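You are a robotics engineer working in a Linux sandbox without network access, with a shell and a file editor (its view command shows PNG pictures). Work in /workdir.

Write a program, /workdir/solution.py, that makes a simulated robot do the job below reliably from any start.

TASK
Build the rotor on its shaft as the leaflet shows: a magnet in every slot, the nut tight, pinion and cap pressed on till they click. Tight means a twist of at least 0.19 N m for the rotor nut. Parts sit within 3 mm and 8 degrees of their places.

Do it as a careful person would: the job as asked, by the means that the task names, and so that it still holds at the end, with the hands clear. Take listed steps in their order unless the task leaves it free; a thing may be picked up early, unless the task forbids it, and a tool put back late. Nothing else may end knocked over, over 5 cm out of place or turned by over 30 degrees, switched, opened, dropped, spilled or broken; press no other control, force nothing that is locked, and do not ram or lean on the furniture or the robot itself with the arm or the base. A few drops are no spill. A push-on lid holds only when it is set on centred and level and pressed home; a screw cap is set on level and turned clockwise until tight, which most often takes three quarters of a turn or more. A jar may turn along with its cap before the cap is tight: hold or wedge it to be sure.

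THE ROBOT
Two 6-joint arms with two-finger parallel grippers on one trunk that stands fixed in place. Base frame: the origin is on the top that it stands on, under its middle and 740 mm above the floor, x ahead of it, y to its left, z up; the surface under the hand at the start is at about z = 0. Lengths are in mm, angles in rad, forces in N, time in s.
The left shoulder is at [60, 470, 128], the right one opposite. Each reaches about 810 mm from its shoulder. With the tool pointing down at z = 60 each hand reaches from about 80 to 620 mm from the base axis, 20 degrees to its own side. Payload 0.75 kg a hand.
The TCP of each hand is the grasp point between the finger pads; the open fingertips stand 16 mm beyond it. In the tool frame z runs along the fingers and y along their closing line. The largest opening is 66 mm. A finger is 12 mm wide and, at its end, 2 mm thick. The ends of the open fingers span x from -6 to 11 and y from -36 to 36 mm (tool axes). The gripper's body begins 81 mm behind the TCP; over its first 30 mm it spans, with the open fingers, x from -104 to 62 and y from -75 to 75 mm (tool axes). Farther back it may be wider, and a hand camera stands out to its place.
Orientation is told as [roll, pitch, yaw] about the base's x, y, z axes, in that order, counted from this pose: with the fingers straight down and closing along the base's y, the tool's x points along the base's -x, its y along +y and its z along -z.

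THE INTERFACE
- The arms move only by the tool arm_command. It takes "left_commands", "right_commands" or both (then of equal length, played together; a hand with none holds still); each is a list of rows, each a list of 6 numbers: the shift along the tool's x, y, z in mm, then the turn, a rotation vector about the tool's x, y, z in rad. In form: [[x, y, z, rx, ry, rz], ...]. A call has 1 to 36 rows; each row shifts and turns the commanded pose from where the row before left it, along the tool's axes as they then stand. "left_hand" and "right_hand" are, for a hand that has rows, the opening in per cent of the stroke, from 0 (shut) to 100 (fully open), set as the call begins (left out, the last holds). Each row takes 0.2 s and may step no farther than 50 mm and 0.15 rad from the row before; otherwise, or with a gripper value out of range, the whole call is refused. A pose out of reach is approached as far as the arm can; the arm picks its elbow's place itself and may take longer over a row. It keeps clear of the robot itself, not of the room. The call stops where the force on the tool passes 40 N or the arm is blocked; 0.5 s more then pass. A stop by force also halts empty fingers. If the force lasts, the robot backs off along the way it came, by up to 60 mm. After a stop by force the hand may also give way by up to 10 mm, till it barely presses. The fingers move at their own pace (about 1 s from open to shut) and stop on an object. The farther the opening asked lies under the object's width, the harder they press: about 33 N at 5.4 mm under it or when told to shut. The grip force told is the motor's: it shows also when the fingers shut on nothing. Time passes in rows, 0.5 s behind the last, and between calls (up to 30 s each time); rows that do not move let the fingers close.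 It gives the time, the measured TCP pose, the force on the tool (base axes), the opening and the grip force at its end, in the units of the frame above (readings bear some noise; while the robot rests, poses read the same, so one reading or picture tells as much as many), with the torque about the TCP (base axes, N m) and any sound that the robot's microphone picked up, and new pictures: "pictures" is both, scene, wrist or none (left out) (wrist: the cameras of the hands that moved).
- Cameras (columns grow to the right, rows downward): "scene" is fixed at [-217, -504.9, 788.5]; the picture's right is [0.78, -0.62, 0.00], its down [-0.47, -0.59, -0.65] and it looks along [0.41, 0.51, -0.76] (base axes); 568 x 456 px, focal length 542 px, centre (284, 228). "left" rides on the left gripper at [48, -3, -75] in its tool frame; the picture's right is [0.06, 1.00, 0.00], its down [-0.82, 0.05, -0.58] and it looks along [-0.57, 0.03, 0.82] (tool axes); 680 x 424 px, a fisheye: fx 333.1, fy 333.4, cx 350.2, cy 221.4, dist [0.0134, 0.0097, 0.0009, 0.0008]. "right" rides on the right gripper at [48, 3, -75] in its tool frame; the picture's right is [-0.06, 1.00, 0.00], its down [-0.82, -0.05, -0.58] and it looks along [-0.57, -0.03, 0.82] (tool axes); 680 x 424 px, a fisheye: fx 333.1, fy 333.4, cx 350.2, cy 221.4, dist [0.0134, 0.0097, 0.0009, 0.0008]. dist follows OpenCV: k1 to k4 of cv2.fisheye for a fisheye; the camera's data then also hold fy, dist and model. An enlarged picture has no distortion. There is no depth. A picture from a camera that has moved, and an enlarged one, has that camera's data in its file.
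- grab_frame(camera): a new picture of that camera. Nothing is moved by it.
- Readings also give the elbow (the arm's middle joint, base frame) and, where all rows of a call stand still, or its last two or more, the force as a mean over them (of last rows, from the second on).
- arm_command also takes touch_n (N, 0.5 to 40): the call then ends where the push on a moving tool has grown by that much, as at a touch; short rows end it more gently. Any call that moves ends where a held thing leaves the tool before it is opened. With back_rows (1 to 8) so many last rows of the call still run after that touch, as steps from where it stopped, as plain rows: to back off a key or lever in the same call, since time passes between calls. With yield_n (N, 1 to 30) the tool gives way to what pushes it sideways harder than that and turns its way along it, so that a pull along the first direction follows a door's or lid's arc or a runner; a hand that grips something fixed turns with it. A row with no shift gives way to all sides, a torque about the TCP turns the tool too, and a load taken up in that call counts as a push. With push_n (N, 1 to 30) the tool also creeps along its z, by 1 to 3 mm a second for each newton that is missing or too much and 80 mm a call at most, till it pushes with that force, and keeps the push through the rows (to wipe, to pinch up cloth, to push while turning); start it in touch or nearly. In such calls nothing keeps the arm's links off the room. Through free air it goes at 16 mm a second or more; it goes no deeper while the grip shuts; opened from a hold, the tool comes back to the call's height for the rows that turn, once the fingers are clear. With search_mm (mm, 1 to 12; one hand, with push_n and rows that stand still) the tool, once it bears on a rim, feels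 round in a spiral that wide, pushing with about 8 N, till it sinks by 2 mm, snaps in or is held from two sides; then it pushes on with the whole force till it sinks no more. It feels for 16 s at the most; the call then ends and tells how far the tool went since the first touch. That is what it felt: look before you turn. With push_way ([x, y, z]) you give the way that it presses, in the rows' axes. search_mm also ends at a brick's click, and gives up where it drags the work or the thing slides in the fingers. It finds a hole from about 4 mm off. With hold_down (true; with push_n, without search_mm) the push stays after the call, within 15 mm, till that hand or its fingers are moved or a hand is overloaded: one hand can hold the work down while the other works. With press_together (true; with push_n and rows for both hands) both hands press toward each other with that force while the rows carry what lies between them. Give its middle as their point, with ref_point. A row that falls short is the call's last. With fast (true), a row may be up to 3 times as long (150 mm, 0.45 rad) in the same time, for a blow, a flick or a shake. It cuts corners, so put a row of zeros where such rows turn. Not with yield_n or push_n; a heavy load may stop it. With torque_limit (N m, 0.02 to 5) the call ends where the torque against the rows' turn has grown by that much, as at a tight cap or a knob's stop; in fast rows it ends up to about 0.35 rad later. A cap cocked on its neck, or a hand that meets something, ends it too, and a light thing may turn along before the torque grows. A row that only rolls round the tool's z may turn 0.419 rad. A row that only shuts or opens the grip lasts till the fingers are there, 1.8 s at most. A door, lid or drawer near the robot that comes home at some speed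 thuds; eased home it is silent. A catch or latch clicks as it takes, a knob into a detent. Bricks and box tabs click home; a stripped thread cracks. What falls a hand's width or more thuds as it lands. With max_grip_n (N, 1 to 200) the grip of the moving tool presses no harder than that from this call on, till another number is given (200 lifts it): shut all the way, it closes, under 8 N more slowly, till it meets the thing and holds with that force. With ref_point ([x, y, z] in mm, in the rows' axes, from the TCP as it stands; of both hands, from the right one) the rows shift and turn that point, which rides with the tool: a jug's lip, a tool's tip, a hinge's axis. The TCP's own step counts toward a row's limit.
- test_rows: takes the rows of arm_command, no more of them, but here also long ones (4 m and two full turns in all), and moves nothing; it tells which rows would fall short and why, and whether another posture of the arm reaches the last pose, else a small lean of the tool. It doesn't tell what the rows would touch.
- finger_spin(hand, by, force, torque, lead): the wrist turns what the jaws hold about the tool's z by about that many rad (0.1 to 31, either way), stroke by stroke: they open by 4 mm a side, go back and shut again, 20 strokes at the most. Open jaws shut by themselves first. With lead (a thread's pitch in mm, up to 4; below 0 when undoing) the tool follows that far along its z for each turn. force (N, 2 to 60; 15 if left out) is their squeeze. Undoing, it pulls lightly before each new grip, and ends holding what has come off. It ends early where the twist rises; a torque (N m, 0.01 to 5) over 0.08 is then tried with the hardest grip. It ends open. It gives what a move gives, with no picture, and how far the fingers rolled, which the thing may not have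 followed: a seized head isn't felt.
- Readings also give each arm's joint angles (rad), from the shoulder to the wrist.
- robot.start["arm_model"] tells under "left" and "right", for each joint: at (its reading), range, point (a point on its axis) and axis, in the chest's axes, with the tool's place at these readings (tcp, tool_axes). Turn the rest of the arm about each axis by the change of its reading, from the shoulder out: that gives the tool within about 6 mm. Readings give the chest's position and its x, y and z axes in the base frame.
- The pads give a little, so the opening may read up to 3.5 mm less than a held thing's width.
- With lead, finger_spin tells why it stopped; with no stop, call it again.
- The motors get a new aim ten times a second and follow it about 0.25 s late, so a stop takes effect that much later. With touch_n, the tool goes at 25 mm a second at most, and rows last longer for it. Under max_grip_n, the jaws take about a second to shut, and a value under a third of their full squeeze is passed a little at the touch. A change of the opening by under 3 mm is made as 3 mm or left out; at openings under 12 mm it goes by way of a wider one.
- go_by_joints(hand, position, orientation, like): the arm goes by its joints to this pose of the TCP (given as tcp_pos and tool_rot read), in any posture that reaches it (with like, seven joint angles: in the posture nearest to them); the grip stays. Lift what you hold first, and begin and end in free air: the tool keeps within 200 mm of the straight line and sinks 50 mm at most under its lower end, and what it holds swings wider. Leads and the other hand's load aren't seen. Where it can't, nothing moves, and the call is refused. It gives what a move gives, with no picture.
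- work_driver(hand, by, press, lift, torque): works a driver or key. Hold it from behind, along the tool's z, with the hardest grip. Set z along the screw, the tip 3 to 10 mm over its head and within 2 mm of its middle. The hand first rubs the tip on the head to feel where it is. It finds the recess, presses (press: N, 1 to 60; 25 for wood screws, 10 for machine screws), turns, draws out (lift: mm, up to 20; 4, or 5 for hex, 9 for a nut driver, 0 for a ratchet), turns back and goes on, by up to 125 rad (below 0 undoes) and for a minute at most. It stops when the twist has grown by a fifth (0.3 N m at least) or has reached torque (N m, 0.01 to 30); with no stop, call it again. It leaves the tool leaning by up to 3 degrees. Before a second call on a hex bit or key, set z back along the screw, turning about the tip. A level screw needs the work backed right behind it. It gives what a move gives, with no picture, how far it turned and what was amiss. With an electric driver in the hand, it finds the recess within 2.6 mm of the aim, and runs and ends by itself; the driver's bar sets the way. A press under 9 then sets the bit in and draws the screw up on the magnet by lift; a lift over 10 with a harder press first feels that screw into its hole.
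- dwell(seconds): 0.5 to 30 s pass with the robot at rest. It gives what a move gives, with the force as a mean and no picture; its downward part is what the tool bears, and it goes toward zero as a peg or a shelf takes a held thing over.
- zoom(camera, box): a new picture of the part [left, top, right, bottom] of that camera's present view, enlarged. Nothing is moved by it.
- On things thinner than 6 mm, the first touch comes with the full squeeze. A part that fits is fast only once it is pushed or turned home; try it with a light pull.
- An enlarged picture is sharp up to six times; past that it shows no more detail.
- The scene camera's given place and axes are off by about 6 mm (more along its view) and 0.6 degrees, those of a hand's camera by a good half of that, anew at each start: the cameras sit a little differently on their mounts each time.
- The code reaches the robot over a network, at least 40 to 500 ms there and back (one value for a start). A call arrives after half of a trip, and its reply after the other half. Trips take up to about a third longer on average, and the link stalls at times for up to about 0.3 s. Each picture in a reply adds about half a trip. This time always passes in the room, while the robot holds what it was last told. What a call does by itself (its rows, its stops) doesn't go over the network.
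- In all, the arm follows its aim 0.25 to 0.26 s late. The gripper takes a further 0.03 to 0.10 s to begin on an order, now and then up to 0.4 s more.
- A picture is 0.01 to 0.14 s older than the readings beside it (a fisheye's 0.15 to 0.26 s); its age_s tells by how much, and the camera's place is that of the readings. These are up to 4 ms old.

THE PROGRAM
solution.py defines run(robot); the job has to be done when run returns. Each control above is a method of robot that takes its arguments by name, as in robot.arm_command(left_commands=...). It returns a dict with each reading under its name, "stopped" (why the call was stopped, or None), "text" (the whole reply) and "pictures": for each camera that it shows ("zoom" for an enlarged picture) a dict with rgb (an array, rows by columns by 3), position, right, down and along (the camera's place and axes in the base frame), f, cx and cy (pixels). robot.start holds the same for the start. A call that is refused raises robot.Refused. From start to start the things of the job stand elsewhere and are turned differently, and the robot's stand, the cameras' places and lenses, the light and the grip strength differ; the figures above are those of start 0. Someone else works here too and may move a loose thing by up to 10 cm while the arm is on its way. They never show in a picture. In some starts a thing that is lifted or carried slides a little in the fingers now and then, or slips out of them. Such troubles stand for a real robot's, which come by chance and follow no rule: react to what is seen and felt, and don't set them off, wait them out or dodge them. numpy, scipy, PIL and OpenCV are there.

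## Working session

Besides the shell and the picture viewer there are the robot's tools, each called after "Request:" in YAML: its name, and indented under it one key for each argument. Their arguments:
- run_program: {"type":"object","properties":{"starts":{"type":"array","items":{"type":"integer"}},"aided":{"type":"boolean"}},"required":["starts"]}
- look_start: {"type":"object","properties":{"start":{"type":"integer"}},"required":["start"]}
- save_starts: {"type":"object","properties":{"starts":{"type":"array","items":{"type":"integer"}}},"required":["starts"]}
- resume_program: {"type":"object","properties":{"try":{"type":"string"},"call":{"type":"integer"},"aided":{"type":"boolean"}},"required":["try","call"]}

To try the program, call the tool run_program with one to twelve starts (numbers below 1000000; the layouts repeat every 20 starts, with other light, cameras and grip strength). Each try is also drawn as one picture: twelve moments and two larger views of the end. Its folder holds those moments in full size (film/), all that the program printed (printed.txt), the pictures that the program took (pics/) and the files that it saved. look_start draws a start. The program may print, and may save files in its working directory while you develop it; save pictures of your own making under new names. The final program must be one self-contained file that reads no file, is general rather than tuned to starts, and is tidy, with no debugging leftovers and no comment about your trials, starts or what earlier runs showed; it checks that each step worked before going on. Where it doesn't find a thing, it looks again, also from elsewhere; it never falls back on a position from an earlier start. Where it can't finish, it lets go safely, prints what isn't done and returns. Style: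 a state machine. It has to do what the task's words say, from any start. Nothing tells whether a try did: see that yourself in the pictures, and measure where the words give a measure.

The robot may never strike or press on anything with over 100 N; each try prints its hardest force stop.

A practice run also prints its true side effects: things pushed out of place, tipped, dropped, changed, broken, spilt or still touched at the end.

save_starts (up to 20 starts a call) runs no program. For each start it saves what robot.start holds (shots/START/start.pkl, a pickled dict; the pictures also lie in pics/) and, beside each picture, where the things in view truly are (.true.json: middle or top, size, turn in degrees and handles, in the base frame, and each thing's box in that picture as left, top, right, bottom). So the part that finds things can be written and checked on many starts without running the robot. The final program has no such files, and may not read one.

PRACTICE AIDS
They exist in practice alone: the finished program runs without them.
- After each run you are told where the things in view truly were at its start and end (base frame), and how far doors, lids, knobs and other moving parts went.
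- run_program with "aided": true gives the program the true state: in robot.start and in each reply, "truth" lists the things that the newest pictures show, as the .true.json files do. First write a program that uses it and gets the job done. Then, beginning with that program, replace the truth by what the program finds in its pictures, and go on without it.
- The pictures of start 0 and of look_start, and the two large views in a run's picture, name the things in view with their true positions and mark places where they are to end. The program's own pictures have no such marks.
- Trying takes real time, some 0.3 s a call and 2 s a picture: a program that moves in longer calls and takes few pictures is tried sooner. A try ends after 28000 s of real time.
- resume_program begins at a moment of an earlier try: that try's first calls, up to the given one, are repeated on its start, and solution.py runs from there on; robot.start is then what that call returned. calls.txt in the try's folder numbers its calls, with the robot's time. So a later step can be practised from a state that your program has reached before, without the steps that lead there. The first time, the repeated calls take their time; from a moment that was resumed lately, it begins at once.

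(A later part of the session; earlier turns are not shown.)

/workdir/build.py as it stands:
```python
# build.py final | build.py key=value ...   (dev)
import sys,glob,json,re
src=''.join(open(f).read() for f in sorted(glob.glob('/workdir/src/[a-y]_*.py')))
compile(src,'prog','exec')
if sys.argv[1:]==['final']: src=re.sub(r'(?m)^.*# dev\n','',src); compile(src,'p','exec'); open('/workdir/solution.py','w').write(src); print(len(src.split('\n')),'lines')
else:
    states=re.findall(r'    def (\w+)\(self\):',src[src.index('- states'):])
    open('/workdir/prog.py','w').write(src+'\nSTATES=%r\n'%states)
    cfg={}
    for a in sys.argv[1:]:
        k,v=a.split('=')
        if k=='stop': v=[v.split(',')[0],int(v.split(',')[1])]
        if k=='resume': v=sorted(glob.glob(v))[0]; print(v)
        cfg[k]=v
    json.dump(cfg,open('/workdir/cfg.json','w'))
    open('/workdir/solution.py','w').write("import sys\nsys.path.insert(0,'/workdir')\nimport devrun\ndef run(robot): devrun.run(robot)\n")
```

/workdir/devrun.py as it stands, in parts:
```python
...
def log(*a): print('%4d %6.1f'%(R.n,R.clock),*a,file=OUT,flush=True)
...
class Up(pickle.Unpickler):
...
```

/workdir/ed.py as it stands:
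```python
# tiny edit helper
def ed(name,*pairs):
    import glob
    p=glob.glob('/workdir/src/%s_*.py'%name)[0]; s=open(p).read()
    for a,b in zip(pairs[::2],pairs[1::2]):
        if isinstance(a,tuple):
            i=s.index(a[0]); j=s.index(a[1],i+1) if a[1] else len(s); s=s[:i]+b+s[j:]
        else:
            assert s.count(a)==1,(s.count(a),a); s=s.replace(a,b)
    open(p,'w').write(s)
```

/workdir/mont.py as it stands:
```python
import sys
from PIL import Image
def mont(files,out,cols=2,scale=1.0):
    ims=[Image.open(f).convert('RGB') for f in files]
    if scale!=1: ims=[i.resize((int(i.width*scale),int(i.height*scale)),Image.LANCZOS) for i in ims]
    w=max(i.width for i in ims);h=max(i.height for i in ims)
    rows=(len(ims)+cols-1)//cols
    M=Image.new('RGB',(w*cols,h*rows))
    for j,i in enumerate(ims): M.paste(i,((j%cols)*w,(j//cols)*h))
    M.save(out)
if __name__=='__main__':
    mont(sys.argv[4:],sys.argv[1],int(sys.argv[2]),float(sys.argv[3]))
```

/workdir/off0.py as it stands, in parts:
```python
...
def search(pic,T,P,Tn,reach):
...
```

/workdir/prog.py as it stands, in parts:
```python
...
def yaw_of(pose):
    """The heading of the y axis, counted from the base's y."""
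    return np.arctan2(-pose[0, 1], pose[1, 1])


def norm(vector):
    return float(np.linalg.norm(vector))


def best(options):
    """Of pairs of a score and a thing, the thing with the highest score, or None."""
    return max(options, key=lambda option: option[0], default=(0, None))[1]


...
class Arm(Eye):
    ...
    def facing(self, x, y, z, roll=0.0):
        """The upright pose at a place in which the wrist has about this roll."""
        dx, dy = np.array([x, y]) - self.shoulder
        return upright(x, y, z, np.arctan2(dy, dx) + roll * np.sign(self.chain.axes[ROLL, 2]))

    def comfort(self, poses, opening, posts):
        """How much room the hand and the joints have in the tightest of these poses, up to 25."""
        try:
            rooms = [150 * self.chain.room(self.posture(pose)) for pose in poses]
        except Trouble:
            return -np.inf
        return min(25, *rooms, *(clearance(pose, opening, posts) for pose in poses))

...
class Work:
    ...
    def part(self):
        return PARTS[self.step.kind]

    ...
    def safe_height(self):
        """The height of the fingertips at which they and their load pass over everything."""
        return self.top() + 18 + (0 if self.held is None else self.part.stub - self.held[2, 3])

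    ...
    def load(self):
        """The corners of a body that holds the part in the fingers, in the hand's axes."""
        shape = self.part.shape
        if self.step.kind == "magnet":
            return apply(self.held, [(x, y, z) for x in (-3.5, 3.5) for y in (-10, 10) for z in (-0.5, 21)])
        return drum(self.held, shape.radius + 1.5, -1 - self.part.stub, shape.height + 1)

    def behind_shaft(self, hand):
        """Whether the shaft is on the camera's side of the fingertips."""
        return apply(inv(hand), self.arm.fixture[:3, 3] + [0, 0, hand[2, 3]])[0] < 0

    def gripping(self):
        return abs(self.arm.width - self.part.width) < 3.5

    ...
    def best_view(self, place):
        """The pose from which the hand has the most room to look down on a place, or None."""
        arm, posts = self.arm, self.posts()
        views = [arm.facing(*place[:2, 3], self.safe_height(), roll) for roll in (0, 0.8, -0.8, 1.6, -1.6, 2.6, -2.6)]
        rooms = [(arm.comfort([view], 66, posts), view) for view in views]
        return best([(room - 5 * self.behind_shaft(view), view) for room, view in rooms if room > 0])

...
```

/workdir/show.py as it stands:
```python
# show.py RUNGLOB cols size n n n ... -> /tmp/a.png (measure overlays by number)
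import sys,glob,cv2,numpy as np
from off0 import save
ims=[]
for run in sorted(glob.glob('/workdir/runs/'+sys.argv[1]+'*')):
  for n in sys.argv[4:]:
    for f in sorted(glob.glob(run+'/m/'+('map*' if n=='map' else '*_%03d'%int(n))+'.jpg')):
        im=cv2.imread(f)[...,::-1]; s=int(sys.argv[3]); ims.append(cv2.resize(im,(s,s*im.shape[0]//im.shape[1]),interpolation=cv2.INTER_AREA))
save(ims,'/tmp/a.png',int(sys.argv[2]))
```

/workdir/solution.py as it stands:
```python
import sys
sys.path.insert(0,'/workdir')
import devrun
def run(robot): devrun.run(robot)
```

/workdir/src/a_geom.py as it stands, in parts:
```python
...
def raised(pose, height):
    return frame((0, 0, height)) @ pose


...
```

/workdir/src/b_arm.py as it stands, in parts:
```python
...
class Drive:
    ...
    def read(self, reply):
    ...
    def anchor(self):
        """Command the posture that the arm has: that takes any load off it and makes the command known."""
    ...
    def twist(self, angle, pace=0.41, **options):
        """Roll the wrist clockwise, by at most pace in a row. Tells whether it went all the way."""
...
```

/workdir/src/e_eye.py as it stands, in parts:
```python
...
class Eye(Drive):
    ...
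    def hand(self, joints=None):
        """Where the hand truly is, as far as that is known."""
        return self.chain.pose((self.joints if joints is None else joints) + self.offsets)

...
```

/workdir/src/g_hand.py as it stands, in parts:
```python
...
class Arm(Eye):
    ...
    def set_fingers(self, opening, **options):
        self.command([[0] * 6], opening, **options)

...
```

```bash
cd /workdir && ls -la | head -70; ls -la src; ls runs | wc -l; ls runs/059_start136/m | wc -l; ls runs/052_start133; df -h /workdir | tail -1
```

```text
total 236
drwxr-xr-x   8 agent agent  4096 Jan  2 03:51 .
drwxr-xr-x  22 root  root   4096 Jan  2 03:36 ..
drwxr-xr-x   2 agent agent  4096 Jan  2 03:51 __pycache__
-rw-r--r--   1 agent agent   897 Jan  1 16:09 build.py
-rw-r--r--   1 agent agent    53 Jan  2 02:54 cfg.json
-rwxr-xr-x   1 agent agent   291 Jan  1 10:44 cl.sh
-rw-r--r--   1 agent agent    15 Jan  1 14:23 defaults.txt
-rw-r--r--   1 agent agent   520 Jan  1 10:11 dev.py
-rw-r--r--   1 agent agent  6692 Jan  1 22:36 devrun.py
-rw-r--r--   1 agent agent   389 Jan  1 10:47 ed.py
-rwxr-xr-x   1 agent agent   496 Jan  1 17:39 fl.sh
-rw-r--r--   1 agent agent  1228 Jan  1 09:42 kin0.py
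-rw-r--r--   1 agent agent  1770 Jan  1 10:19 lag.py
-rw-r--r--   1 agent agent  2472 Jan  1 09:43 lib0.py
-rw-r--r--   1 agent agent   538 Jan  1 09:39 mont.py
-rw-r--r--   1 agent agent  5598 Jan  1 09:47 off0.py
drwxr-xr-x   2 agent agent  4096 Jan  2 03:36 pics
-rw-r--r--   1 agent agent   663 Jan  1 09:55 plotq.py
-rw-r--r--   1 agent agent 89177 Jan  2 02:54 prog.py
-rw-r--r--   1 agent agent  4467 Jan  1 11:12 rec.py
drwxr-xr-x 166 agent agent  4096 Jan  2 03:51 runs
-rwxr-xr-x   1 agent agent   448 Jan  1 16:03 sf.sh
drwxr-xr-x  22 agent agent  4096 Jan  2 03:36 shots
-rw-r--r--   1 agent agent   506 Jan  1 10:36 show.py
-rw-r--r--   1 agent agent   785 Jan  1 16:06 sl.py
-rw-r--r--   1 agent agent  1313 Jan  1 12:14 sm.py
-rw-r--r--   1 agent agent    89 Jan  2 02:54 solution.py
drwxr-xr-x   2 agent agent  4096 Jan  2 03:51 src
-rw-r--r--   1 agent agent  1051 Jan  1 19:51 st.py
drwxr-xr-x   3 agent agent  4096 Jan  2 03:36 start0
-rw-r--r--   1 agent agent   433 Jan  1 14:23 t1.py
-rw-r--r--   1 agent agent   984 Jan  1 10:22 vis.py
-rw-r--r--   1 agent agent  1252 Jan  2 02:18 x1.py
total 112
drwxr-xr-x 2 agent agent  4096 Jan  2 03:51 .
drwxr-xr-x 8 agent agent  4096 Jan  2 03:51 ..
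-rw-r--r-- 1 agent agent  1981 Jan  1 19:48 a_geom.py
-rw-r--r-- 1 agent agent 10437 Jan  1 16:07 b_arm.py
-rw-r--r-- 1 agent agent  6816 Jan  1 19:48 c_shapes.py
-rw-r--r-- 1 agent agent  9236 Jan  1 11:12 d_vision.py
-rw-r--r-- 1 agent agent  3491 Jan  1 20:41 e_eye.py
-rw-r--r-- 1 agent agent  5160 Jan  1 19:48 f_bench.py
-rw-r--r-- 1 agent agent  6345 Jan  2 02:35 g_hand.py
-rw-r--r-- 1 agent agent 22907 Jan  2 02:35 h_work.py
-rw-r--r-- 1 agent agent 22601 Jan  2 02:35 i_job.py
164
0
ck
m
/dev/vda        252G  7.6G   74G  10% /
```

```bash
cd /workdir && diff -r src /tmp/src_059 && echo same; python3 build.py final; cp solution.py /tmp/final_059.py; ls runs/052_start133 runs/059_start136/ck | head; find runs -name out.txt | wc -l; find runs -type f | wc -l; find runs -type f | sed -E 's/runs\/([0-9]+)_.*/\1/' | sort | uniq -c | tr '\n' ' '; ls shots/0; cat fl.sh; ls /tmp/*.py
```

```text
Only in src: a_geom.py
Only in src: b_arm.py
Only in src: c_shapes.py
Only in src: d_vision.py
Only in src: e_eye.py
Only in src: f_bench.py
Only in src: g_hand.py
Only in src: h_work.py
Only in src: i_job.py
1770 lines
runs/052_start133:
ck
m

runs/059_start136/ck:
88
22490
      4 002       5 003       5 004       7 005       5 006       7 007       7 008       6 009       6 010      48 011      12 012       6 013       8 014      30 015      36 016     193 017     162 018      26 019     796 020      20 021      10 022      50 023      22 024      40 025      26 026      70 027      46 028      32 029      48 030    1508 031       5 032      12 033    2158 034       5 035    2267 036      32 037    6901 038    6775 039      84 040     178 041     209 042     623 043 pics
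start.pkl
#!/bin/bash
# fl.sh RUN : one-line flow with failures
for f in runs/$1*/out.txt; do echo; echo -n "$(basename $(dirname $f)): "; awk '$3 ~ /^[A-Z_]+$/ && $3!="TEXT" && $3!="TROUBLE" {s=tolower(substr($3,1,3)); if ($3=="CHOOSE"&&$4!=d){d=$4; printf "\n%s@%s:",$4,$1} if (s!="cho") printf " %s",s; if(s=="fet")printf "%s",$1} /FAIL/{printf "[F%s %s]",$4,$8} $3=="TROUBLE"{$1=$2=$3=""; printf " <%s>",substr($0,4)} /Error/{print}' $f | grep -v ": fin pic car ent low ins$" | tr '\n' ';'; done; echo
/tmp/b.py
/tmp/exp1.py
/tmp/exp2.py
/tmp/exp3.py
/tmp/final_059.py
/tmp/g1.py
/tmp/g2.py
/tmp/g3.py
/tmp/g4.py
/tmp/g5.py
/tmp/g6.py
/tmp/h_job_v1.py
/tmp/l2.py
/tmp/l3.py
/tmp/t.py
/tmp/t1.py
/tmp/t2.py
/tmp/t3.py
/tmp/t4.py
/tmp/t5.py
/tmp/t6.py
/tmp/t7.py
```

```bash
cd /workdir && cat src/[a-y]_*.py | cmp - <(head -c $(cat src/[a-y]_*.py | wc -c) prog.py) && echo "src = prog of run 059"
cat > fl2.sh <<'E'
#!/bin/bash
# fl2.sh RUN : very compact flow
./fl.sh $1 | sed -E 's/\[F[0-9]+ q[0-9.]+\]/!/g; s/!+/!/g; s/(fin! ){3,}/fin!* /g; s/[0-9]+@[0-9]+: fin pic car (ent |car )*low ins!?( pre ins)*;//g; s/<the (right|left) arm was stopped>/<stop>/g; s/(scr )+/scr /g' | cut -c1-${W:-900}
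E
chmod +x fl2.sh
cat > rd.py <<'E'
import pickle,numpy as np,sys
run,side,a,b=sys.argv[1],sys.argv[2],int(sys.argv[3]),int(sys.argv[4])
L=pickle.load(open('runs/%s/log.pkl'%run,'rb'))
for e in L:
    if a<=e[0]<=b and e[1] not in('follow','zoom'):
        r=e[3]
        print(e[0],e[1][:3],r.get(side+'_tcp_pos'),r.get(side+'_tool_rot'),r.get(side+'_wrist_force'),r.get(side+'_width'),r.get('stopped'))
E
rm -rf runs/03[1-9]_*/m runs/03[1-9]_*/ck runs/04*/m runs/04*/ck runs/020*/m; mkdir -p bak && cp solution.py bak/final_059.py && tar czf bak/src_059.tgz src
python3 build.py "drop=[0,1,8,15]/[2,3,4,5,6,7,9,10,11,12,13,14]"; sed -n 58,87p devrun.py
```

```text
src = prog of run 059
        return r
    P.Eye.measure=measure
    f0=P.Drive.follow
    def follow(s,path,*a,**k):
        j=s.joints; r=f0(s,path,*a,**k); e=s.joints-path[-1]
        if CFG.get('moves'): log('   mv',s.side[0],len(path),'way',np.sign(np.round(path[-1]-(path[-2] if len(path)>1 else j),4)).astype(int),'miss',(e*1e3).round().astype(int),(s.chain.motion(s.joints)[1]@e)[:3].round(1),'' if r else 'SHORT')
        R.L.append((R.n,'follow',dict(side=s.side,start=j,path=path,end=s.joints,sag=s.more_sag.copy(),play=s.more_play.copy(),weight=s.weight,free=k.get('free',True)),{}))
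        return r
    P.Drive.follow=follow
    B0=P.BenchMap.__init__
    def binit(s,*a,**k): B0(s,*a,**k); cv2.imwrite('m/map%04d.jpg'%R.n,np.clip(s.image,0,255).astype(np.uint8)[...,::-1])
    P.BenchMap.__init__=binit
    T0=P.Trouble.__init__
    def tinit(s,*a):
        T0(s,*a)
        if 'out of reach' not in str(a): log('TROUBLE',*a)
    P.Trouble.__init__=tinit
    for name in P.STATES:
        def wrap(name,f):
            def g(s):
                Pk(open('ck/%04d_%s_%d.pkl'%(R.n,name,s.done),'wb')).dump((name,s))
                if CFG.get('stop') and [name,s.done]==CFG['stop']: log('stop'); return None
                log(name.upper(),s.done,P.STEPS[s.done].kind if s.done<len(P.STEPS) else '')
                INJ['now']=s.done if name=='carry' else None
                try: return f(s)
                except (P.Trouble,R.Refused): raise
                except Exception: log('TROUBLE CRASH',traceback.format_exc()[-700:]); raise
                finally:
                    for x in('miss','sunk','short','check','note'):
                        if x in s.__dict__: v=s.__dict__.pop(x); log('  =',x,np.round(v,3) if isinstance(v,(float,np.ndarray)) else v)
```

Request:
run_program:
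  starts: [136,138,140,141]

```text
start 136: the program ran to its end; ended at 1486 s after 670 calls; force stops 0; side effects: none; picture: runs/060_start136/film.png
truly, at the start (base frame, mm): brass end ring middle [85.0, 108.0, 4.0], turned 163.0 degrees; brass end ring middle [48.0, 324.0, 4.0], turned -175.0 degrees; slotted rotor core middle [212.0, 179.0, 10.0], turned 176.0 degrees; slotted rotor core middle [179.0, 289.0, 10.0], turned -178.0 degrees; rotor magnet middle [80.0, -89.0, 16.0], turned -86.0 degrees; rotor magnet middle [83.0, -125.0, 16.0], turned -86.0 degrees; rotor magnet middle [85.0, -161.0, 16.0], turned -86.0 degrees; rotor magnet middle [87.0, -197.0, 16.0], turned -86.0 degrees; rotor magnet middle [90.0, -233.0, 16.0], turned -86.0 degrees; rotor magnet middle [92.0, -268.0, 16.0], turned -86.0 degrees; rotor magnet middle [146.0, -84.0, 16.0], turned -86.0 degrees; rotor magnet middle [149.0, -120.0, 16.0], turned -86.0 degrees; rotor magnet middle [151.0, -156.0, 16.0], turned -86.0 degrees; rotor magnet middle [153.0, -192.0, 16.0], turned -86.0 degrees; rotor magnet middle [156.0, -228.0, 16.0], turned -86.0 degrees; rotor magnet middle [158.0, -264.0, 16.0], turned -86.0 degrees
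truly, at the end (base frame, mm): brass end ring middle [200.0, 40.0, 50.0], turned 177.0 degrees; brass end ring middle [200.0, 40.0, 98.0], turned 177.0 degrees; slotted rotor core middle [200.0, 40.0, 84.0], turned 178.0 degrees; slotted rotor core middle [200.0, 40.0, 64.0], turned 179.0 degrees; rotor magnet middle [182.0, 51.0, 64.0], turned 149.0 degrees; rotor magnet middle [200.0, 62.0, 64.0], turned 90.0 degrees; rotor magnet middle [218.0, 51.0, 64.0], turned 31.0 degrees; rotor magnet middle [218.0, 30.0, 64.0], turned -30.0 degrees; rotor magnet middle [182.0, 30.0, 64.0], turned -150.0 degrees; rotor magnet middle [182.0, 50.0, 84.0], turned -31.0 degrees; rotor magnet middle [201.0, 61.0, 84.0], turned 89.0 degrees; rotor magnet middle [218.0, 50.0, 84.0], turned 28.0 degrees; rotor magnet middle [218.0, 29.0, 84.0], turned -32.0 degrees; rotor magnet middle [200.0, 19.0, 84.0], turned -91.0 degrees; rotor magnet middle [181.0, 30.0, 84.0], turned -152.0 degrees; pinion bearing middle [200.0, 41.0, 133.0], turned -41.0 degrees
The nut is tightened with 0.38 N m.
The pinion is pressed on; its click was heard.
The cap is pressed on; its click was heard.

start 138: the program ran to its end; ended at 1517 s after 697 calls; force stops 0; side effects: none; picture: runs/060_start138/film.png
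truly, at the start (base frame, mm): brass end ring middle [19.0, 150.0, 4.0], turned -175.0 degrees; brass end ring middle [61.0, 257.0, 4.0], turned 164.0 degrees; slotted rotor core middle [91.0, 41.0, 10.0], turned -175.0 degrees; slotted rotor core middle [162.0, 170.0, 10.0], turned -154.0 degrees; rotor magnet middle [27.0, -124.0, 16.0], turned -59.0 degrees; rotor magnet middle [45.0, -155.0, 16.0], turned -59.0 degrees; rotor magnet middle [64.0, -186.0, 16.0], turned -59.0 degrees; rotor magnet middle [83.0, -217.0, 16.0], turned -59.0 degrees; rotor magnet middle [101.0, -247.0, 16.0], turned -59.0 degrees; rotor magnet middle [120.0, -278.0, 16.0], turned -59.0 degrees; rotor magnet middle [83.0, -90.0, 16.0], turned -59.0 degrees; rotor magnet middle [102.0, -121.0, 16.0], turned -59.0 degrees; rotor magnet middle [121.0, -152.0, 16.0], turned -59.0 degrees; rotor magnet middle [139.0, -183.0, 16.0], turned -59.0 degrees; rotor magnet middle [158.0, -213.0, 16.0], turned -59.0 degrees; rotor magnet middle [176.0, -244.0, 16.0], turned -59.0 degrees
truly, at the end (base frame, mm): brass end ring middle [200.0, -10.0, 98.0], turned 179.0 degrees; brass end ring middle [200.0, -10.0, 50.0], turned 180.0 degrees; slotted rotor core middle [200.0, -10.0, 84.0], turned 177.0 degrees; slotted rotor core middle [200.0, -10.0, 64.0], turned 178.0 degrees; rotor magnet middle [183.0, 1.0, 64.0], turned -32.0 degrees; rotor magnet middle [201.0, 10.0, 64.0], turned 88.0 degrees; rotor magnet middle [219.0, 0.0, 64.0], turned 28.0 degrees; rotor magnet middle [218.0, -22.0, 64.0], turned -32.0 degrees; rotor magnet middle [200.0, -31.0, 64.0], turned -91.0 degrees; rotor magnet middle [182.0, -20.0, 64.0], turned -151.0 degrees; rotor magnet middle [202.0, 10.0, 84.0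], turned -92.0 degrees; rotor magnet middle [219.0, -1.0, 84.0], turned 28.0 degrees; rotor magnet middle [218.0, -22.0, 84.0], turned -32.0 degrees; rotor magnet middle [183.0, 1.0, 84.0], turned -32.0 degrees; rotor magnet middle [199.0, -31.0, 84.0], turned 88.0 degrees; rotor magnet middle [182.0, -20.0, 84.0], turned -152.0 degrees
The nut is tightened with 0.40 N m.
The pinion is pressed on; its click was heard.
The cap is pressed on; its click was heard.

start 140: the program ran to its end; ended at 1562 s after 718 calls; force stops 2, the hardest at 48 N; side effects: none; picture: runs/060_start140/film.png
truly, at the start (base frame, mm): brass end ring middle [183.0, 150.0, 4.0], turned -164.0 degrees; brass end ring middle [61.0, 237.0, 4.0], turned 163.0 degrees; slotted rotor core middle [183.0, 59.0, 10.0], turned 154.0 degrees; slotted rotor core middle [212.0, 240.0, 10.0], turned -141.0 degrees; rotor magnet middle [44.0, -91.0, 16.0], turned -92.0 degrees; rotor magnet middle [43.0, -127.0, 16.0], turned -92.0 degrees; rotor magnet middle [42.0, -163.0, 16.0], turned -92.0 degrees; rotor magnet middle [41.0, -199.0, 16.0], turned -92.0 degrees; rotor magnet middle [40.0, -235.0, 16.0], turned -92.0 degrees; rotor magnet middle [38.0, -271.0, 16.0], turned -92.0 degrees; rotor magnet middle [110.0, -93.0, 16.0], turned -92.0 degrees; rotor magnet middle [109.0, -129.0, 16.0], turned -92.0 degrees; rotor magnet middle [108.0, -165.0, 16.0], turned -92.0 degrees; rotor magnet middle [107.0, -201.0, 16.0], turned -92.0 degrees; rotor magnet middle [106.0, -237.0, 16.0], turned -92.0 degrees; rotor magnet middle [104.0, -273.0, 16.0], turned -92.0 degrees
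truly, at the end (base frame, mm): brass end ring middle [200.0, -60.0, 50.0], turned 178.0 degrees; brass end ring middle [200.0, -60.0, 98.0], turned 175.0 degrees; slotted rotor core middle [200.0, -60.0, 84.0], turned 179.0 degrees; slotted rotor core middle [200.0, -60.0, 64.0], turned -180.0 degrees; rotor magnet middle [199.0, -40.0, 64.0], turned 90.0 degrees; rotor magnet middle [218.0, -50.0, 64.0], turned 30.0 degrees; rotor magnet middle [218.0, -71.0, 64.0], turned -30.0 degrees; rotor magnet middle [182.0, -50.0, 84.0], turned 149.0 degrees; rotor magnet middle [182.0, -71.0, 64.0], turned -150.0 degrees; rotor magnet middle [201.0, -40.0, 84.0], turned 89.0 degrees; rotor magnet middle [218.0, -50.0, 84.0], turned 29.0 degrees; rotor magnet middle [219.0, -71.0, 84.0], turned -31.0 degrees; rotor magnet middle [199.0, -81.0, 84.0], turned -91.0 degrees; rotor magnet middle [182.0, -70.0, 84.0], turned -151.0 degrees; rotor magnet middle [182.0, -50.0, 64.0], turned 150.0 degrees; pinion bearing middle [200.0, -60.0, 133.0], turned -64.0 degrees
The nut is tightened with 0.42 N m.
The pinion is pressed on; its click was heard.
The cap is pressed on; its click was heard.

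start 141: the program ran to its end; ended at 978 s after 481 calls; force stops 0; side effects: none; picture: runs/060_start141/film.png
truly, at the start (base frame, mm): brass end ring middle [40.0, 95.0, 4.0], turned -160.0 degrees; brass end ring middle [41.0, 322.0, 4.0], turned 154.0 degrees; slotted rotor core middle [153.0, 143.0, 10.0], turned -172.0 degrees; slotted rotor core middle [251.0, 319.0, 10.0], turned -179.0 degrees; rotor magnet middle [63.0, -90.0, 16.0], turned -81.0 degrees; rotor magnet middle [68.0, -126.0, 16.0], turned -81.0 degrees; rotor magnet middle [73.0, -161.0, 16.0], turned -81.0 degrees; rotor magnet middle [79.0, -197.0, 16.0], turned -81.0 degrees; rotor magnet middle [84.0, -233.0, 16.0], turned -81.0 degrees; rotor magnet middle [89.0, -268.0, 16.0], turned -81.0 degrees; rotor magnet middle [128.0, -80.0, 16.0], turned -81.0 degrees; rotor magnet middle [133.0, -116.0, 16.0], turned -81.0 degrees; rotor magnet middle [138.0, -152.0, 16.0], turned -81.0 degrees; rotor magnet middle [144.0, -187.0, 16.0], turned -81.0 degrees; rotor magnet middle [149.0, -223.0, 16.0], turned -81.0 degrees; rotor magnet middle [154.0, -259.0, 16.0], turned -81.0 degrees
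truly, at the end (base frame, mm): 
Not done (no magnet is to be found): magnet, ring, nut, pinion, bearing, cap
```

```bash
cd /workdir && W=800 ./fl2.sh 060; python3 - <<'E'
import pickle,glob,re
for f in sorted(glob.glob('runs/060*/log.pkl')):
    L=pickle.load(open(f,'rb'))
    for e in L:
        if e[1]!='follow' and e[3].get('stopped') and 'torque' not in e[3]['stopped'] and 'left the' not in e[3]['stopped']: print(f[5:17],e[0],e[3]['stopped'][:130])
    print(f[5:17],[(e[0],re.findall(r'heard:(.*)',e[3]['text'])[0][:30]) for e in L if e[1]!='follow' and 'heard:' in e[3].get('text','')])
E
```

```text
060_start136:  pre fin pic car ent low ins;1@61: fin! sur fin pic car inj <stop> rec sur fin pic car ent low ins;8@229: sur fin fet238 fin! fet241! sur fin pic car ent low ins;9@272: fin pic car inj <stop> rec ins! swe rig rig! fin pic car ent low ins;15@441: fin pic car shi rig fin pic car ent low ins;16@480: fin pic car ent low scr tig ins;20@668: fin;
060_start138:  pre fin pic car ent low ins;1@62: fin pic car shi rig fin pic car inj <stop> rec sur fin pic car ent low ins;8@213: fin pic car shi rig fin pic car ent low ins;11@293: fin pic car inj <stop> rec ins! swe ins! <the magnet is not on its seat> rec sur fin pic car ent low ins;14@416: sur fet425 rig rig! fin pic car ent low ins;16@493: fin pic car ent car ent low scr tig ins;20@695: fin;
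060_start140:  pre fin pic car ent low ins;3@110: fin pic car inj <stop> rec sur fin pic car ent low ins;8@229: fin pic car inj <stop> rec sur fin! fet258! fin! fet265 rig fin pic car ent low ins;14@398: sur fet407! rig rig! fin pic car ent low ins;16@483: fin pic car ent car! ent low scr <the fingers missed the nut> rec ins scr tig scr tig ins;20@716: fin;
060_start141:  pre fin pic car ent low ins;8@217: fin pic car inj <stop> rec sur fin pic car shi rig fin pic car ent low ins;14@392: fin pic car inj <stop> rec sur fet413 sur fet422! sur sur fet441 sur fet449 fet449 sur sur fet466! sur sur <no magnet is to be found> giv fin;
060_start136 [(80, ' thud'), (589, ' snap'), (665, ' snap')]
060_start138 [(85, ' thud'), (621, ' snap'), (692, ' snap')]
060_start140 562 stopped in row 6 (left hand): the force on the tool passed its limit at 48 N (the readings are from after the stop); the commanded
060_start140 566 stopped in row 4 (left hand): the force on the tool passed its limit at 40 N (the readings are from after the stop); the commanded
060_start140 [(120, ' thud'), (244, ' thud'), (643, ' snap'), (713, ' snap')]
060_start141 [(227, ' thud'), (402, ' thud')]
```

```bash
cd /workdir && awk '$1>=488 && $1<=585' runs/060_start140/out.txt | sed -E 's/hand\[[^]]*\]//' | cut -c1-110 | head -60; python3 rd.py 060_start140 left 555 568 | cut -c1-110
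```

```text
 492 1145.8   see 168 l hand r14 q0.89 v0.81 s6  own[ 1.2 -0.  -0.   0.6  4.  -5.5]
 492 1145.8 CARRY 16 nut
 494 1151.5   see 169 l hand r14 q0.76 v0.81 s0  own[ 0.1  0.  -0.1  0.4 -0.7 -0.4]
 494 1151.5   see 170 l fixture r59 q0.70 v0.99 s1  own[-0.  0. -0. -0. -0. -0.]
 494 1151.5 ENTER 16 nut
 501 1163.5   see 171 l hand r14 q0.86 v0.81 s0  own[ 0.   0.  -0.1  0.7 -1.  -0.7]
 501 1163.5   see 172 l fixture r59 q0.98 v0.58 s0  own[ 0. -0. -0.  0. -0.  0.]
 503 1168.4   = miss [-0.46 -0.33]
 503 1168.4   = sunk 0.788
 503 1168.4 CARRY 16 nut
 505 1171.3   see 173 l hand r14 q0.53 v0.81 s2 FAIL
 505 1171.3   see 174 l hand r14 q0.76 v0.81 s1  own[  0.6   0.    0.2   1.5 -82.6   6.4]
 505 1171.3   see 175 l fixture r59 q0.68 v0.97 s4  own[-0.  -0.   0.   0.  -0.1 -0. ]
 505 1171.3 ENTER 16 nut
 508 1176.1   see 176 l hand r14 q0.86 v0.81 s0  own[-0.  -0.   0.   0.  -0.2 -1.8]
 508 1176.1   see 177 l fixture r59 q1.00 v0.57 s0  own[ 0.  0. -0.  0.  0.  0.]
 509 1179.2   = miss [-0.11 -0.09]
 509 1179.2   = sunk 6.658
 509 1179.2 LOWER 16 nut
 509 1179.2   = short 5.95
 509 1179.2 SCREW 16 nut
 510 1180.8 SCREW 16 nut
 514 1186.3   see 178 l fixture r28 q1.00 v0.75 s1  own[ 0.  -0.  -0.   0.5  0.3  0. ]
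 515 1186.3   see 179 l fixture r14 q0.96 v1.00 s0  own[  0.1  -0.1  -0.1   4.2   1.2 -34.2]
 524 1204.6 SCREW 16 nut
 528 1210.2   see 180 l fixture r28 q0.98 v0.72 s0  own[-0.  -0.  -0.   0.3  0.  -0. ]
 529 1210.2   see 181 l fixture r14 q0.99 v1.00 s0  own[  0.1  -0.1  -1.    3.1   0.9 -47.6]
 533 1220.0 SCREW 16 nut
 537 1225.6   see 182 l fixture r28 q0.98 v0.72 s2  own[ 0.   0.  -0.   0.4  0.   0. ]
 538 1225.6   see 183 l fixture r14 q0.99 v1.00 s0  own[ 0.   0.  -0.6  3.2  1.3 -4.3]
 540 1231.4 SCREW 16 nut
 544 1237.0   see 184 l fixture r28 q0.98 v0.74 s3  own[-0.  -0.1  0.  -0.   0.2 -0. ]
 545 1237.0   see 185 l fixture r14 q0.99 v1.00 s1  own[  0.1  -0.1  -2.    1.6   0.7 -22.2]
 548 1244.5 SCREW 16 nut
 552 1250.7   see 186 l fixture r28 q0.98 v0.72 s6  own[-0.1  0.3 -0.1 -0.3 -0.6 -0. ]
 553 1250.7   see 187 l fixture r14 q0.97 v1.00 s0  own[  0.   -0.2  -0.7   3.4   0.8 -25.7]
 559 1265.2   TEXT arm_command stopped in row 12 (left hand): the held thing left the tool; the commanded pose
 559 1265.2 SCREW 16 nut
 562 1269.6   TEXT arm_command stopped in row 6 (left hand): the force on the tool passed its limit at 48 N (t
 563 1269.6   see 188 l fixture r28 q0.96 v0.64 s1  own[-0.   0.1 -0.  -0.9 -0.2 -0. ]
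 564 1269.6   see 189 l fixture r14 q0.92 v0.59 s1  own[   0.1   -0.1   -1.2   -5.3  -11.5 -241. ]
 566 1273.2   TEXT arm_command stopped in row 4 (left hand): the force on the tool passed its limit at 40 N (t
 567 1274.7 TROUBLE the fingers missed the nut
 567 1274.7 RECOVER 16 nut
 569 1277.3 INSPECT 16 nut
 571 1279.6   see 190 l fixture r14 q0.94 v0.34 s2  own[   0.2   -0.2   -1.7   35.7   13.  -229.8]
 571 1279.6   = check [ 0.16 -0.18 -1.31  0.04  0.01 -0.23]
 571 1279.6 SCREW 16 nut
 575 1284.3   see 191 l fixture r28 q1.00 v1.00 s0  own[ 0.  0. -0.  0.  0. -0.]
 576 1284.3   see 192 l fixture r14 q0.98 v1.00 s1  own[   0.1   -0.2    2.3    1.7    4.5 -233.7]
 583 1298.8   TEXT arm_command stopped in row 3 (left hand): the torque grew by the amount asked; the commande
 583 1298.8 TIGHTEN 16 nut
555 arm [197.9, -68.9, 115.9] [-0.061, -0.035, 1.037] [3.2, -19.0, 3.6] 40.2 None
556 arm [196.5, -68.6, 118.7] [-0.059, -0.028, 1.035] [-0.8, 3.4, -2.7] 40.2 None
557 arm [196.6, -68.3, 118.9] [-0.059, -0.03, 1.037] [-0.8, 3.4, 0.6] 23.2 None
558 arm [197.0, -68.0, 117.8] [0.047, 0.044, -2.341] [-2.7, 12.3, 0.4] 23.4 None
559 arm [212.1, -69.0, 119.2] [0.03, 0.091, -3.026] [1.1, -1.5, 0.2] 0.0 stopped in row 12 (left hand): the he
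560 go_ [213.0, -68.5, 119.4] [0.028, 0.093, -3.024] [-2.6, 10.3, -3.7] 0.0 None
561 arm [213.0, -68.4, 117.2] [0.028, 0.093, -3.026] [4.3, -16.4, 5.2] 40.0 None
562 arm [218.4, -53.4, 118.1] [0.088, 0.053, -1.613] [-1.5, 5.6, 0.9] 40.2 stopped in row 6 (left hand): the f
565 go_ [218.3, -53.0, 118.2] [0.087, 0.054, -1.614] [-1.8, 3.6, -1.5] 40.0 None
566 arm [218.2, -51.7, 118.3] [0.087, 0.056, -1.51] [4.4, -12.7, 6.8] 40.0 stopped in row 4 (left hand): the f
567 arm [217.2, -52.8, 117.5] [0.089, 0.05, -1.516] [-1.1, 2.6, -1.9] 0.0 None
568 go_ [217.2, -52.1, 118.3] [0.089, 0.052, -1.515] [0.2, 0.5, -0.6] 0.0 None
```

```bash
cd /workdir && python3 - <<'E'
from ed import ed
ed('i','''        arm, part = self.arm, self.part
        arm.anchor()
        arm.set_fingers(part.opening)
        arm.twist(''','''        arm, part, centred = self.arm, self.part, self.gripping()
        arm.anchor()
        arm.set_fingers(part.opening)
        if not centred:
            arm.go(raised(arm.hand(), max(SHAFT_TOP + 10 - arm.hand()[2, 3], 0)), step=8, free=False)
        arm.twist(''')
E
awk '$1>=398' runs/060_start141/out.txt | grep -v FAIL | sed -E 's/hand\[[^]]*\]//' | cut -c1-100 | head -30 | tr '\n' ';' | sed -E 's/ +/ /g; s/14 magnet//g'; ls runs/060_start141/m | grep map; python3 mont.py /tmp/a.png 3 0.75 $(ls runs/060_start141/m/map04{1,2,4}*.jpg | head -3)
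```

```text
 400 817.3 see 137 r hand r10 q0.99 v1.00 s0 own[ -0.2 -0. 0.1 0.3 -0.1 -11.4]; 400 817.3 CARRY ; 401 820.6 INJECT drop 0.54 [135.7, -13.1, 160.9]; 402 821.7 TEXT arm_command None heard: thud; 403 822.9 TROUBLE the right arm was stopped; 403 822.9 RECOVER ; 405 825.0 SURVEY ; 413 840.1 CHOOSE ; 413 840.1 FETCH ; 413 840.1 CHOOSE ; 413 840.1 SURVEY ; 422 856.3 CHOOSE ; 422 856.3 FETCH ; 424 859.6 CHOOSE ; 424 859.6 SURVEY ; 432 880.1 CHOOSE ; 432 880.1 SURVEY ; 441 895.7 CHOOSE ; 441 895.7 FETCH ; 441 895.7 CHOOSE ; 441 895.7 SURVEY ; 449 908.2 CHOOSE ; 449 908.2 FETCH ; 449 908.2 CHOOSE ; 449 908.2 FETCH ; 449 908.2 CHOOSE ; 449 908.2 SURVEY ; 458 928.3 CHOOSE ; 458 928.3 SURVEY ; 466 940.8 CHOOSE ;map0013.jpg
map0022.jpg
map0032.jpg
map0041.jpg
map0238.jpg
map0413.jpg
map0422.jpg
map0432.jpg
map0441.jpg
map0449.jpg
map0458.jpg
map0466.jpg
map0477.jpg
```

View /tmp/a.png

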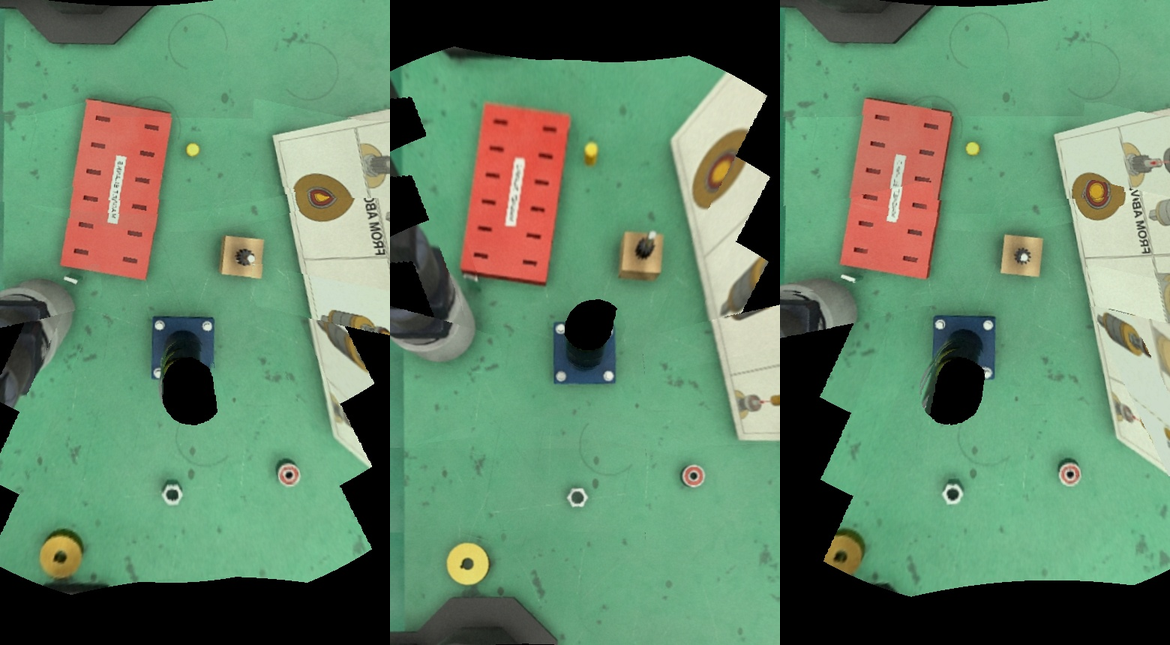

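```bash
cd /workdir && python3 - <<'E'
from ed import ed
ed('h',('''        views = [arm.facing(*place[:2, 3], self.safe_height(), roll)''','''    def best_pinch'''),
'''        options = []
        for roll, back in product((0, 0.8, -0.8, 1.6, -1.6, 2.6, -2.6), (0, 30)):
            view = arm.facing(*place[:2, 3] * (1 + back / norm(place[:2, 3])), self.safe_height(), roll)
            room = arm.comfort([view], 66, posts)
            if room > 0:
                options.append((room - back - 5 * self.behind_shaft(view), view))
        return best(options)

''','''"""The pose from which the hand has the most room to look down on a place, or None."""''',
'''"""The pose from which the hand has the most room to look down on a place, if need be off the pole, or None."""''')
E
awk 'length>120{print FILENAME": "FNR}' src/*.py; python3 build.py stop=choose,15 resume='runs/060_start141/ck/0413_fetch*'; python3 - <<'E'
import pickle,numpy as np,glob,time
import devrun, prog as P
from prog import *
np.set_printoptions(precision=1,suppress=True,linewidth=200)
devrun.R=None
for f in sorted(glob.glob('runs/060_start141/ck/04*fetch*')):
    _,job=devrun.Up(open(f,'rb')).load()
    v=job.best_view(job.spot.place)
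    print(f[-20:],job.spot.side,job.spot.place[:2,3],None if v is None else (v[:3,3],round(yaw_of(v),2)))
E
```

```text
runs/060_start141/ck/0413_fetch_14.pkl
ck/0413_fetch_14.pkl right [ 33.6 -57.3] (array([ 48.8, -83.1, 132.6]), np.float64(-1.0))
ck/0422_fetch_14.pkl left [231.   70.5] (array([231. ,  70.5, 132.6]), np.float64(-1.97))
ck/0441_fetch_14.pkl right [ 30.1 -59.7] (array([ 43.6, -86.5, 132.6]), np.float64(-0.99))
ck/0449_fetch_14.pkl right [ 34.  -56.9] (array([ 49.3, -82.6, 132.6]), np.float64(-1.0))
ck/0466_fetch_14.pkl left [358.3 205.6] (array([358.3, 205.6, 132.6]), np.float64(-1.53))
```

Request:
resume_program:
  try: "060_start141"
  call: 413

```text
start 141: the program ran to its end; ended at 1130 s after 96 calls; force stops 0; side effects: none; picture: runs/061_start141/film.png
truly, at the start (base frame, mm): brass end ring middle [40.0, 95.0, 4.0], turned -160.0 degrees; brass end ring middle [41.0, 322.0, 4.0], turned 154.0 degrees; slotted rotor core middle [153.0, 143.0, 10.0], turned -172.0 degrees; slotted rotor core middle [251.0, 319.0, 10.0], turned -179.0 degrees; rotor magnet middle [63.0, -90.0, 16.0], turned -81.0 degrees; rotor magnet middle [68.0, -126.0, 16.0], turned -81.0 degrees; rotor magnet middle [73.0, -161.0, 16.0], turned -81.0 degrees; rotor magnet middle [79.0, -197.0, 16.0], turned -81.0 degrees; rotor magnet middle [84.0, -233.0, 16.0], turned -81.0 degrees; rotor magnet middle [89.0, -268.0, 16.0], turned -81.0 degrees; rotor magnet middle [128.0, -80.0, 16.0], turned -81.0 degrees; rotor magnet middle [133.0, -116.0, 16.0], turned -81.0 degrees; rotor magnet middle [138.0, -152.0, 16.0], turned -81.0 degrees; rotor magnet middle [144.0, -187.0, 16.0], turned -81.0 degrees; rotor magnet middle [149.0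, -223.0, 16.0], turned -81.0 degrees; rotor magnet middle [154.0, -259.0, 16.0], turned -81.0 degrees
truly, at the end (base frame, mm): 
Not done (no magnet is to be found): magnet, ring, nut, pinion, bearing, cap
```

```bash
cd /workdir; head -45 runs/061_start141/out.txt | sed -E 's/hand\[[^]]*\]//; s/14 magnet//; s/see 0*([0-9]+) r bench/\1/; s/v[0-9.]+ s[0-9]+//' | cut -c1-100 | tr '\n' ';' | sed -E 's/ +/ /g'; python3 show.py 061_start141 3 420 1 2 3
```

```text
 413 0.0 FETCH ; 415 847.4 1 r13 q0.23 FAIL; 415 847.4 2 r10 q1.00 own[ 3. 0.1 -5.6 -6.9 -4.5 -1247.9]; 416 851.7 TEXT arm_command None right hand out of reach, approached as far as the arm can: row 1; 416 851.7 TROUBLE the right arm was stopped; 416 851.7 RECOVER ; 417 852.6 SURVEY ; 427 874.1 CHOOSE ; 427 874.1 FETCH ; 429 879.0 see 003 l bench r13 q0.41 FAIL; 429 879.0 see 004 l bench r10 q0.40 FAIL; 429 879.0 see 005 l bench r10 q0.39 FAIL; 429 879.0 see 006 l bench r13 q0.42 FAIL; 429 879.0 see 007 l bench r10 q0.45 FAIL; 429 879.0 see 008 l bench r10 q0.42 FAIL; 429 879.0 see 009 l bench r13 q0.46 FAIL; 429 879.0 see 010 l bench r10 q0.44 FAIL; 429 879.0 see 011 l bench r10 q0.44 FAIL; 429 879.0 see 012 l bench r13 q0.47 FAIL; 429 879.0 see 013 l bench r10 q0.43 FAIL; 429 879.0 see 014 l bench r10 q0.39 FAIL; 429 879.0 see 015 l bench r13 q0.41 FAIL; 429 879.0 see 016 l bench r10 q0.40 FAIL; 429 879.0 see 017 l bench r10 q0.45 FAIL; 429 879.0 see 018 l bench r13 q0.43 FAIL; 429 879.0 see 019 l bench r10 q0.44 FAIL; 429 879.0 see 020 l bench r10 q0.43 FAIL; 429 879.0 see 021 l bench r13 q0.43 FAIL; 429 879.0 see 022 l bench r10 q0.45 FAIL; 429 879.0 see 023 l bench r10 q0.47 FAIL; 429 879.0 see 024 l bench r13 q0.43 FAIL; 429 879.0 see 025 l bench r10 q0.43 FAIL; 429 879.0 see 026 l bench r10 q0.43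 FAIL; 429 879.0 see 027 l bench r13 q0.42 FAIL; 429 879.0 see 028 l bench r10 q0.43 FAIL; 429 879.0 see 029 l bench r10 q0.38 FAIL; 429 879.0 CHOOSE ; 429 879.0 SURVEY ; 437 903.6 CHOOSE ; 437 903.6 FETCH ; 439 908.0 see 030 l bench r13 q0.35 FAIL; 439 908.0 see 031 l bench r10 q0.36 FAIL; 439 908.0 see 032 l bench r10 q0.40 FAIL; 439 908.0 see 033 l bench r13 q0.41 FAIL; 439 908.0 see 034 l bench r10 q0.48 FAIL;
```

View /tmp/a.png

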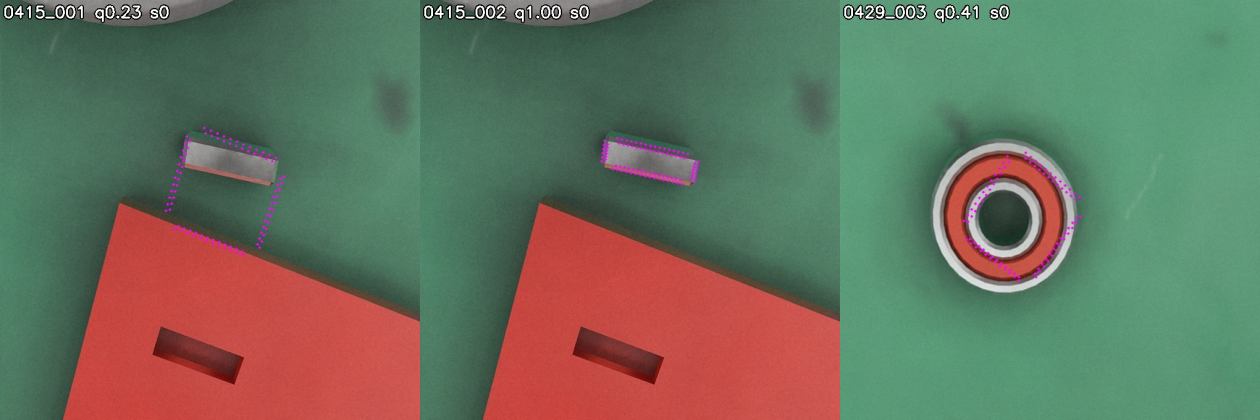

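```bash
cd /workdir; python3 build.py final && cat src/a_geom.py | head -32 && python3 - <<'E'
import ast,re,collections
s=open('/workdir/solution.py').read()
t=ast.parse(s)
names=collections.Counter(re.findall(r'\b[A-Za-z_]\w*\b',s))
defs=set()
for n in ast.walk(t):
    if isinstance(n,(ast.FunctionDef,ast.ClassDef)): defs.add(n.name)
    if isinstance(n,ast.Name) and isinstance(n.ctx,ast.Store): defs.add(n.id)
    if isinstance(n,ast.Attribute) and isinstance(n.ctx,ast.Store): defs.add(n.attr)
    if isinstance(n,ast.alias): defs.add(n.asname or n.name)
print('used once:',[d for d in defs if names[d]==1])
for f in ast.walk(t):
    if isinstance(f,ast.FunctionDef):
        st={n.id for n in ast.walk(f) if isinstance(n,ast.Name) and isinstance(n.ctx,ast.Store)}|{a.arg for a in f.args.args}
        ld={n.id for n in ast.walk(f) if isinstance(n,ast.Name) and isinstance(n.ctx,ast.Load)}
        if st-ld-{'_','self'}: print(f.name,st-ld-{'_','self'})
print([l for l in s.split('\n') if re.search(r'# dev|open\(|pickle|truth|imwrite|sleep|start \d',l)], max(map(len,s.split('\n'))))
print(re.findall(r'print\(.*',s))
E
```

```text
1776 lines
import re
from collections import Counter, namedtuple
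from contextlib import suppress
from itertools import product

import cv2
import numpy as np
from scipy.spatial.transform import Rotation


class Trouble(Exception):
    """A step did not work out."""


# ---------------------------------------------------------------- frames

def rot(vector):
    return cv2.Rodrigues(np.asarray(vector, float))[0]


def rotvec(matrix):
    return Rotation.from_matrix(matrix).as_rotvec()


def frame(position=(0, 0, 0), rotation=None):
    pose = np.eye(4)
    pose[:3, 3] = position
    if rotation is not None:
        pose[:3, :3] = rotation
    return pose


used once: []
[] 120
['print("Not done (%s): %s" % (self.reason, ", ".join(step.kind for step in STEPS[self.done:])))', 'print("The nut is tightened with %.2f N m." % max(torques))', 'print("The %s is pressed on; %s click was heard." % (step.kind, "its" if clicked else "no"))']
```

```bash
cd /workdir && python3 - <<'E'
from ed import ed
ed('a','import re\nfrom collections','''"""Builds the rotor on its shaft: ring, core, six magnets, core, six magnets, ring, nut, pinion, bearing, cap.

Parts and seats are measured by fitting their edges to the hand cameras' pictures. The same fits tell how far the
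hands truly are from their readings. Job, at the end of the file, is the state machine.
"""
import re
from collections''')
E
python3 build.py final && cp solution.py bak/final_062.py && tar czf bak/src_062.tgz src; head -8 solution.py; md5sum solution.py
```

```text
1781 lines
"""Builds the rotor on its shaft: ring, core, six magnets, core, six magnets, ring, nut, pinion, bearing, cap.

Parts and seats are measured by fitting their edges to the hand cameras' pictures. The same fits tell how far the
hands truly are from their readings. Job, at the end of the file, is the state machine.
"""
import re
from collections import Counter, namedtuple
from contextlib import suppress
7bf3a4a0c490a9d79abd01ea5dc791cf  solution.py
```

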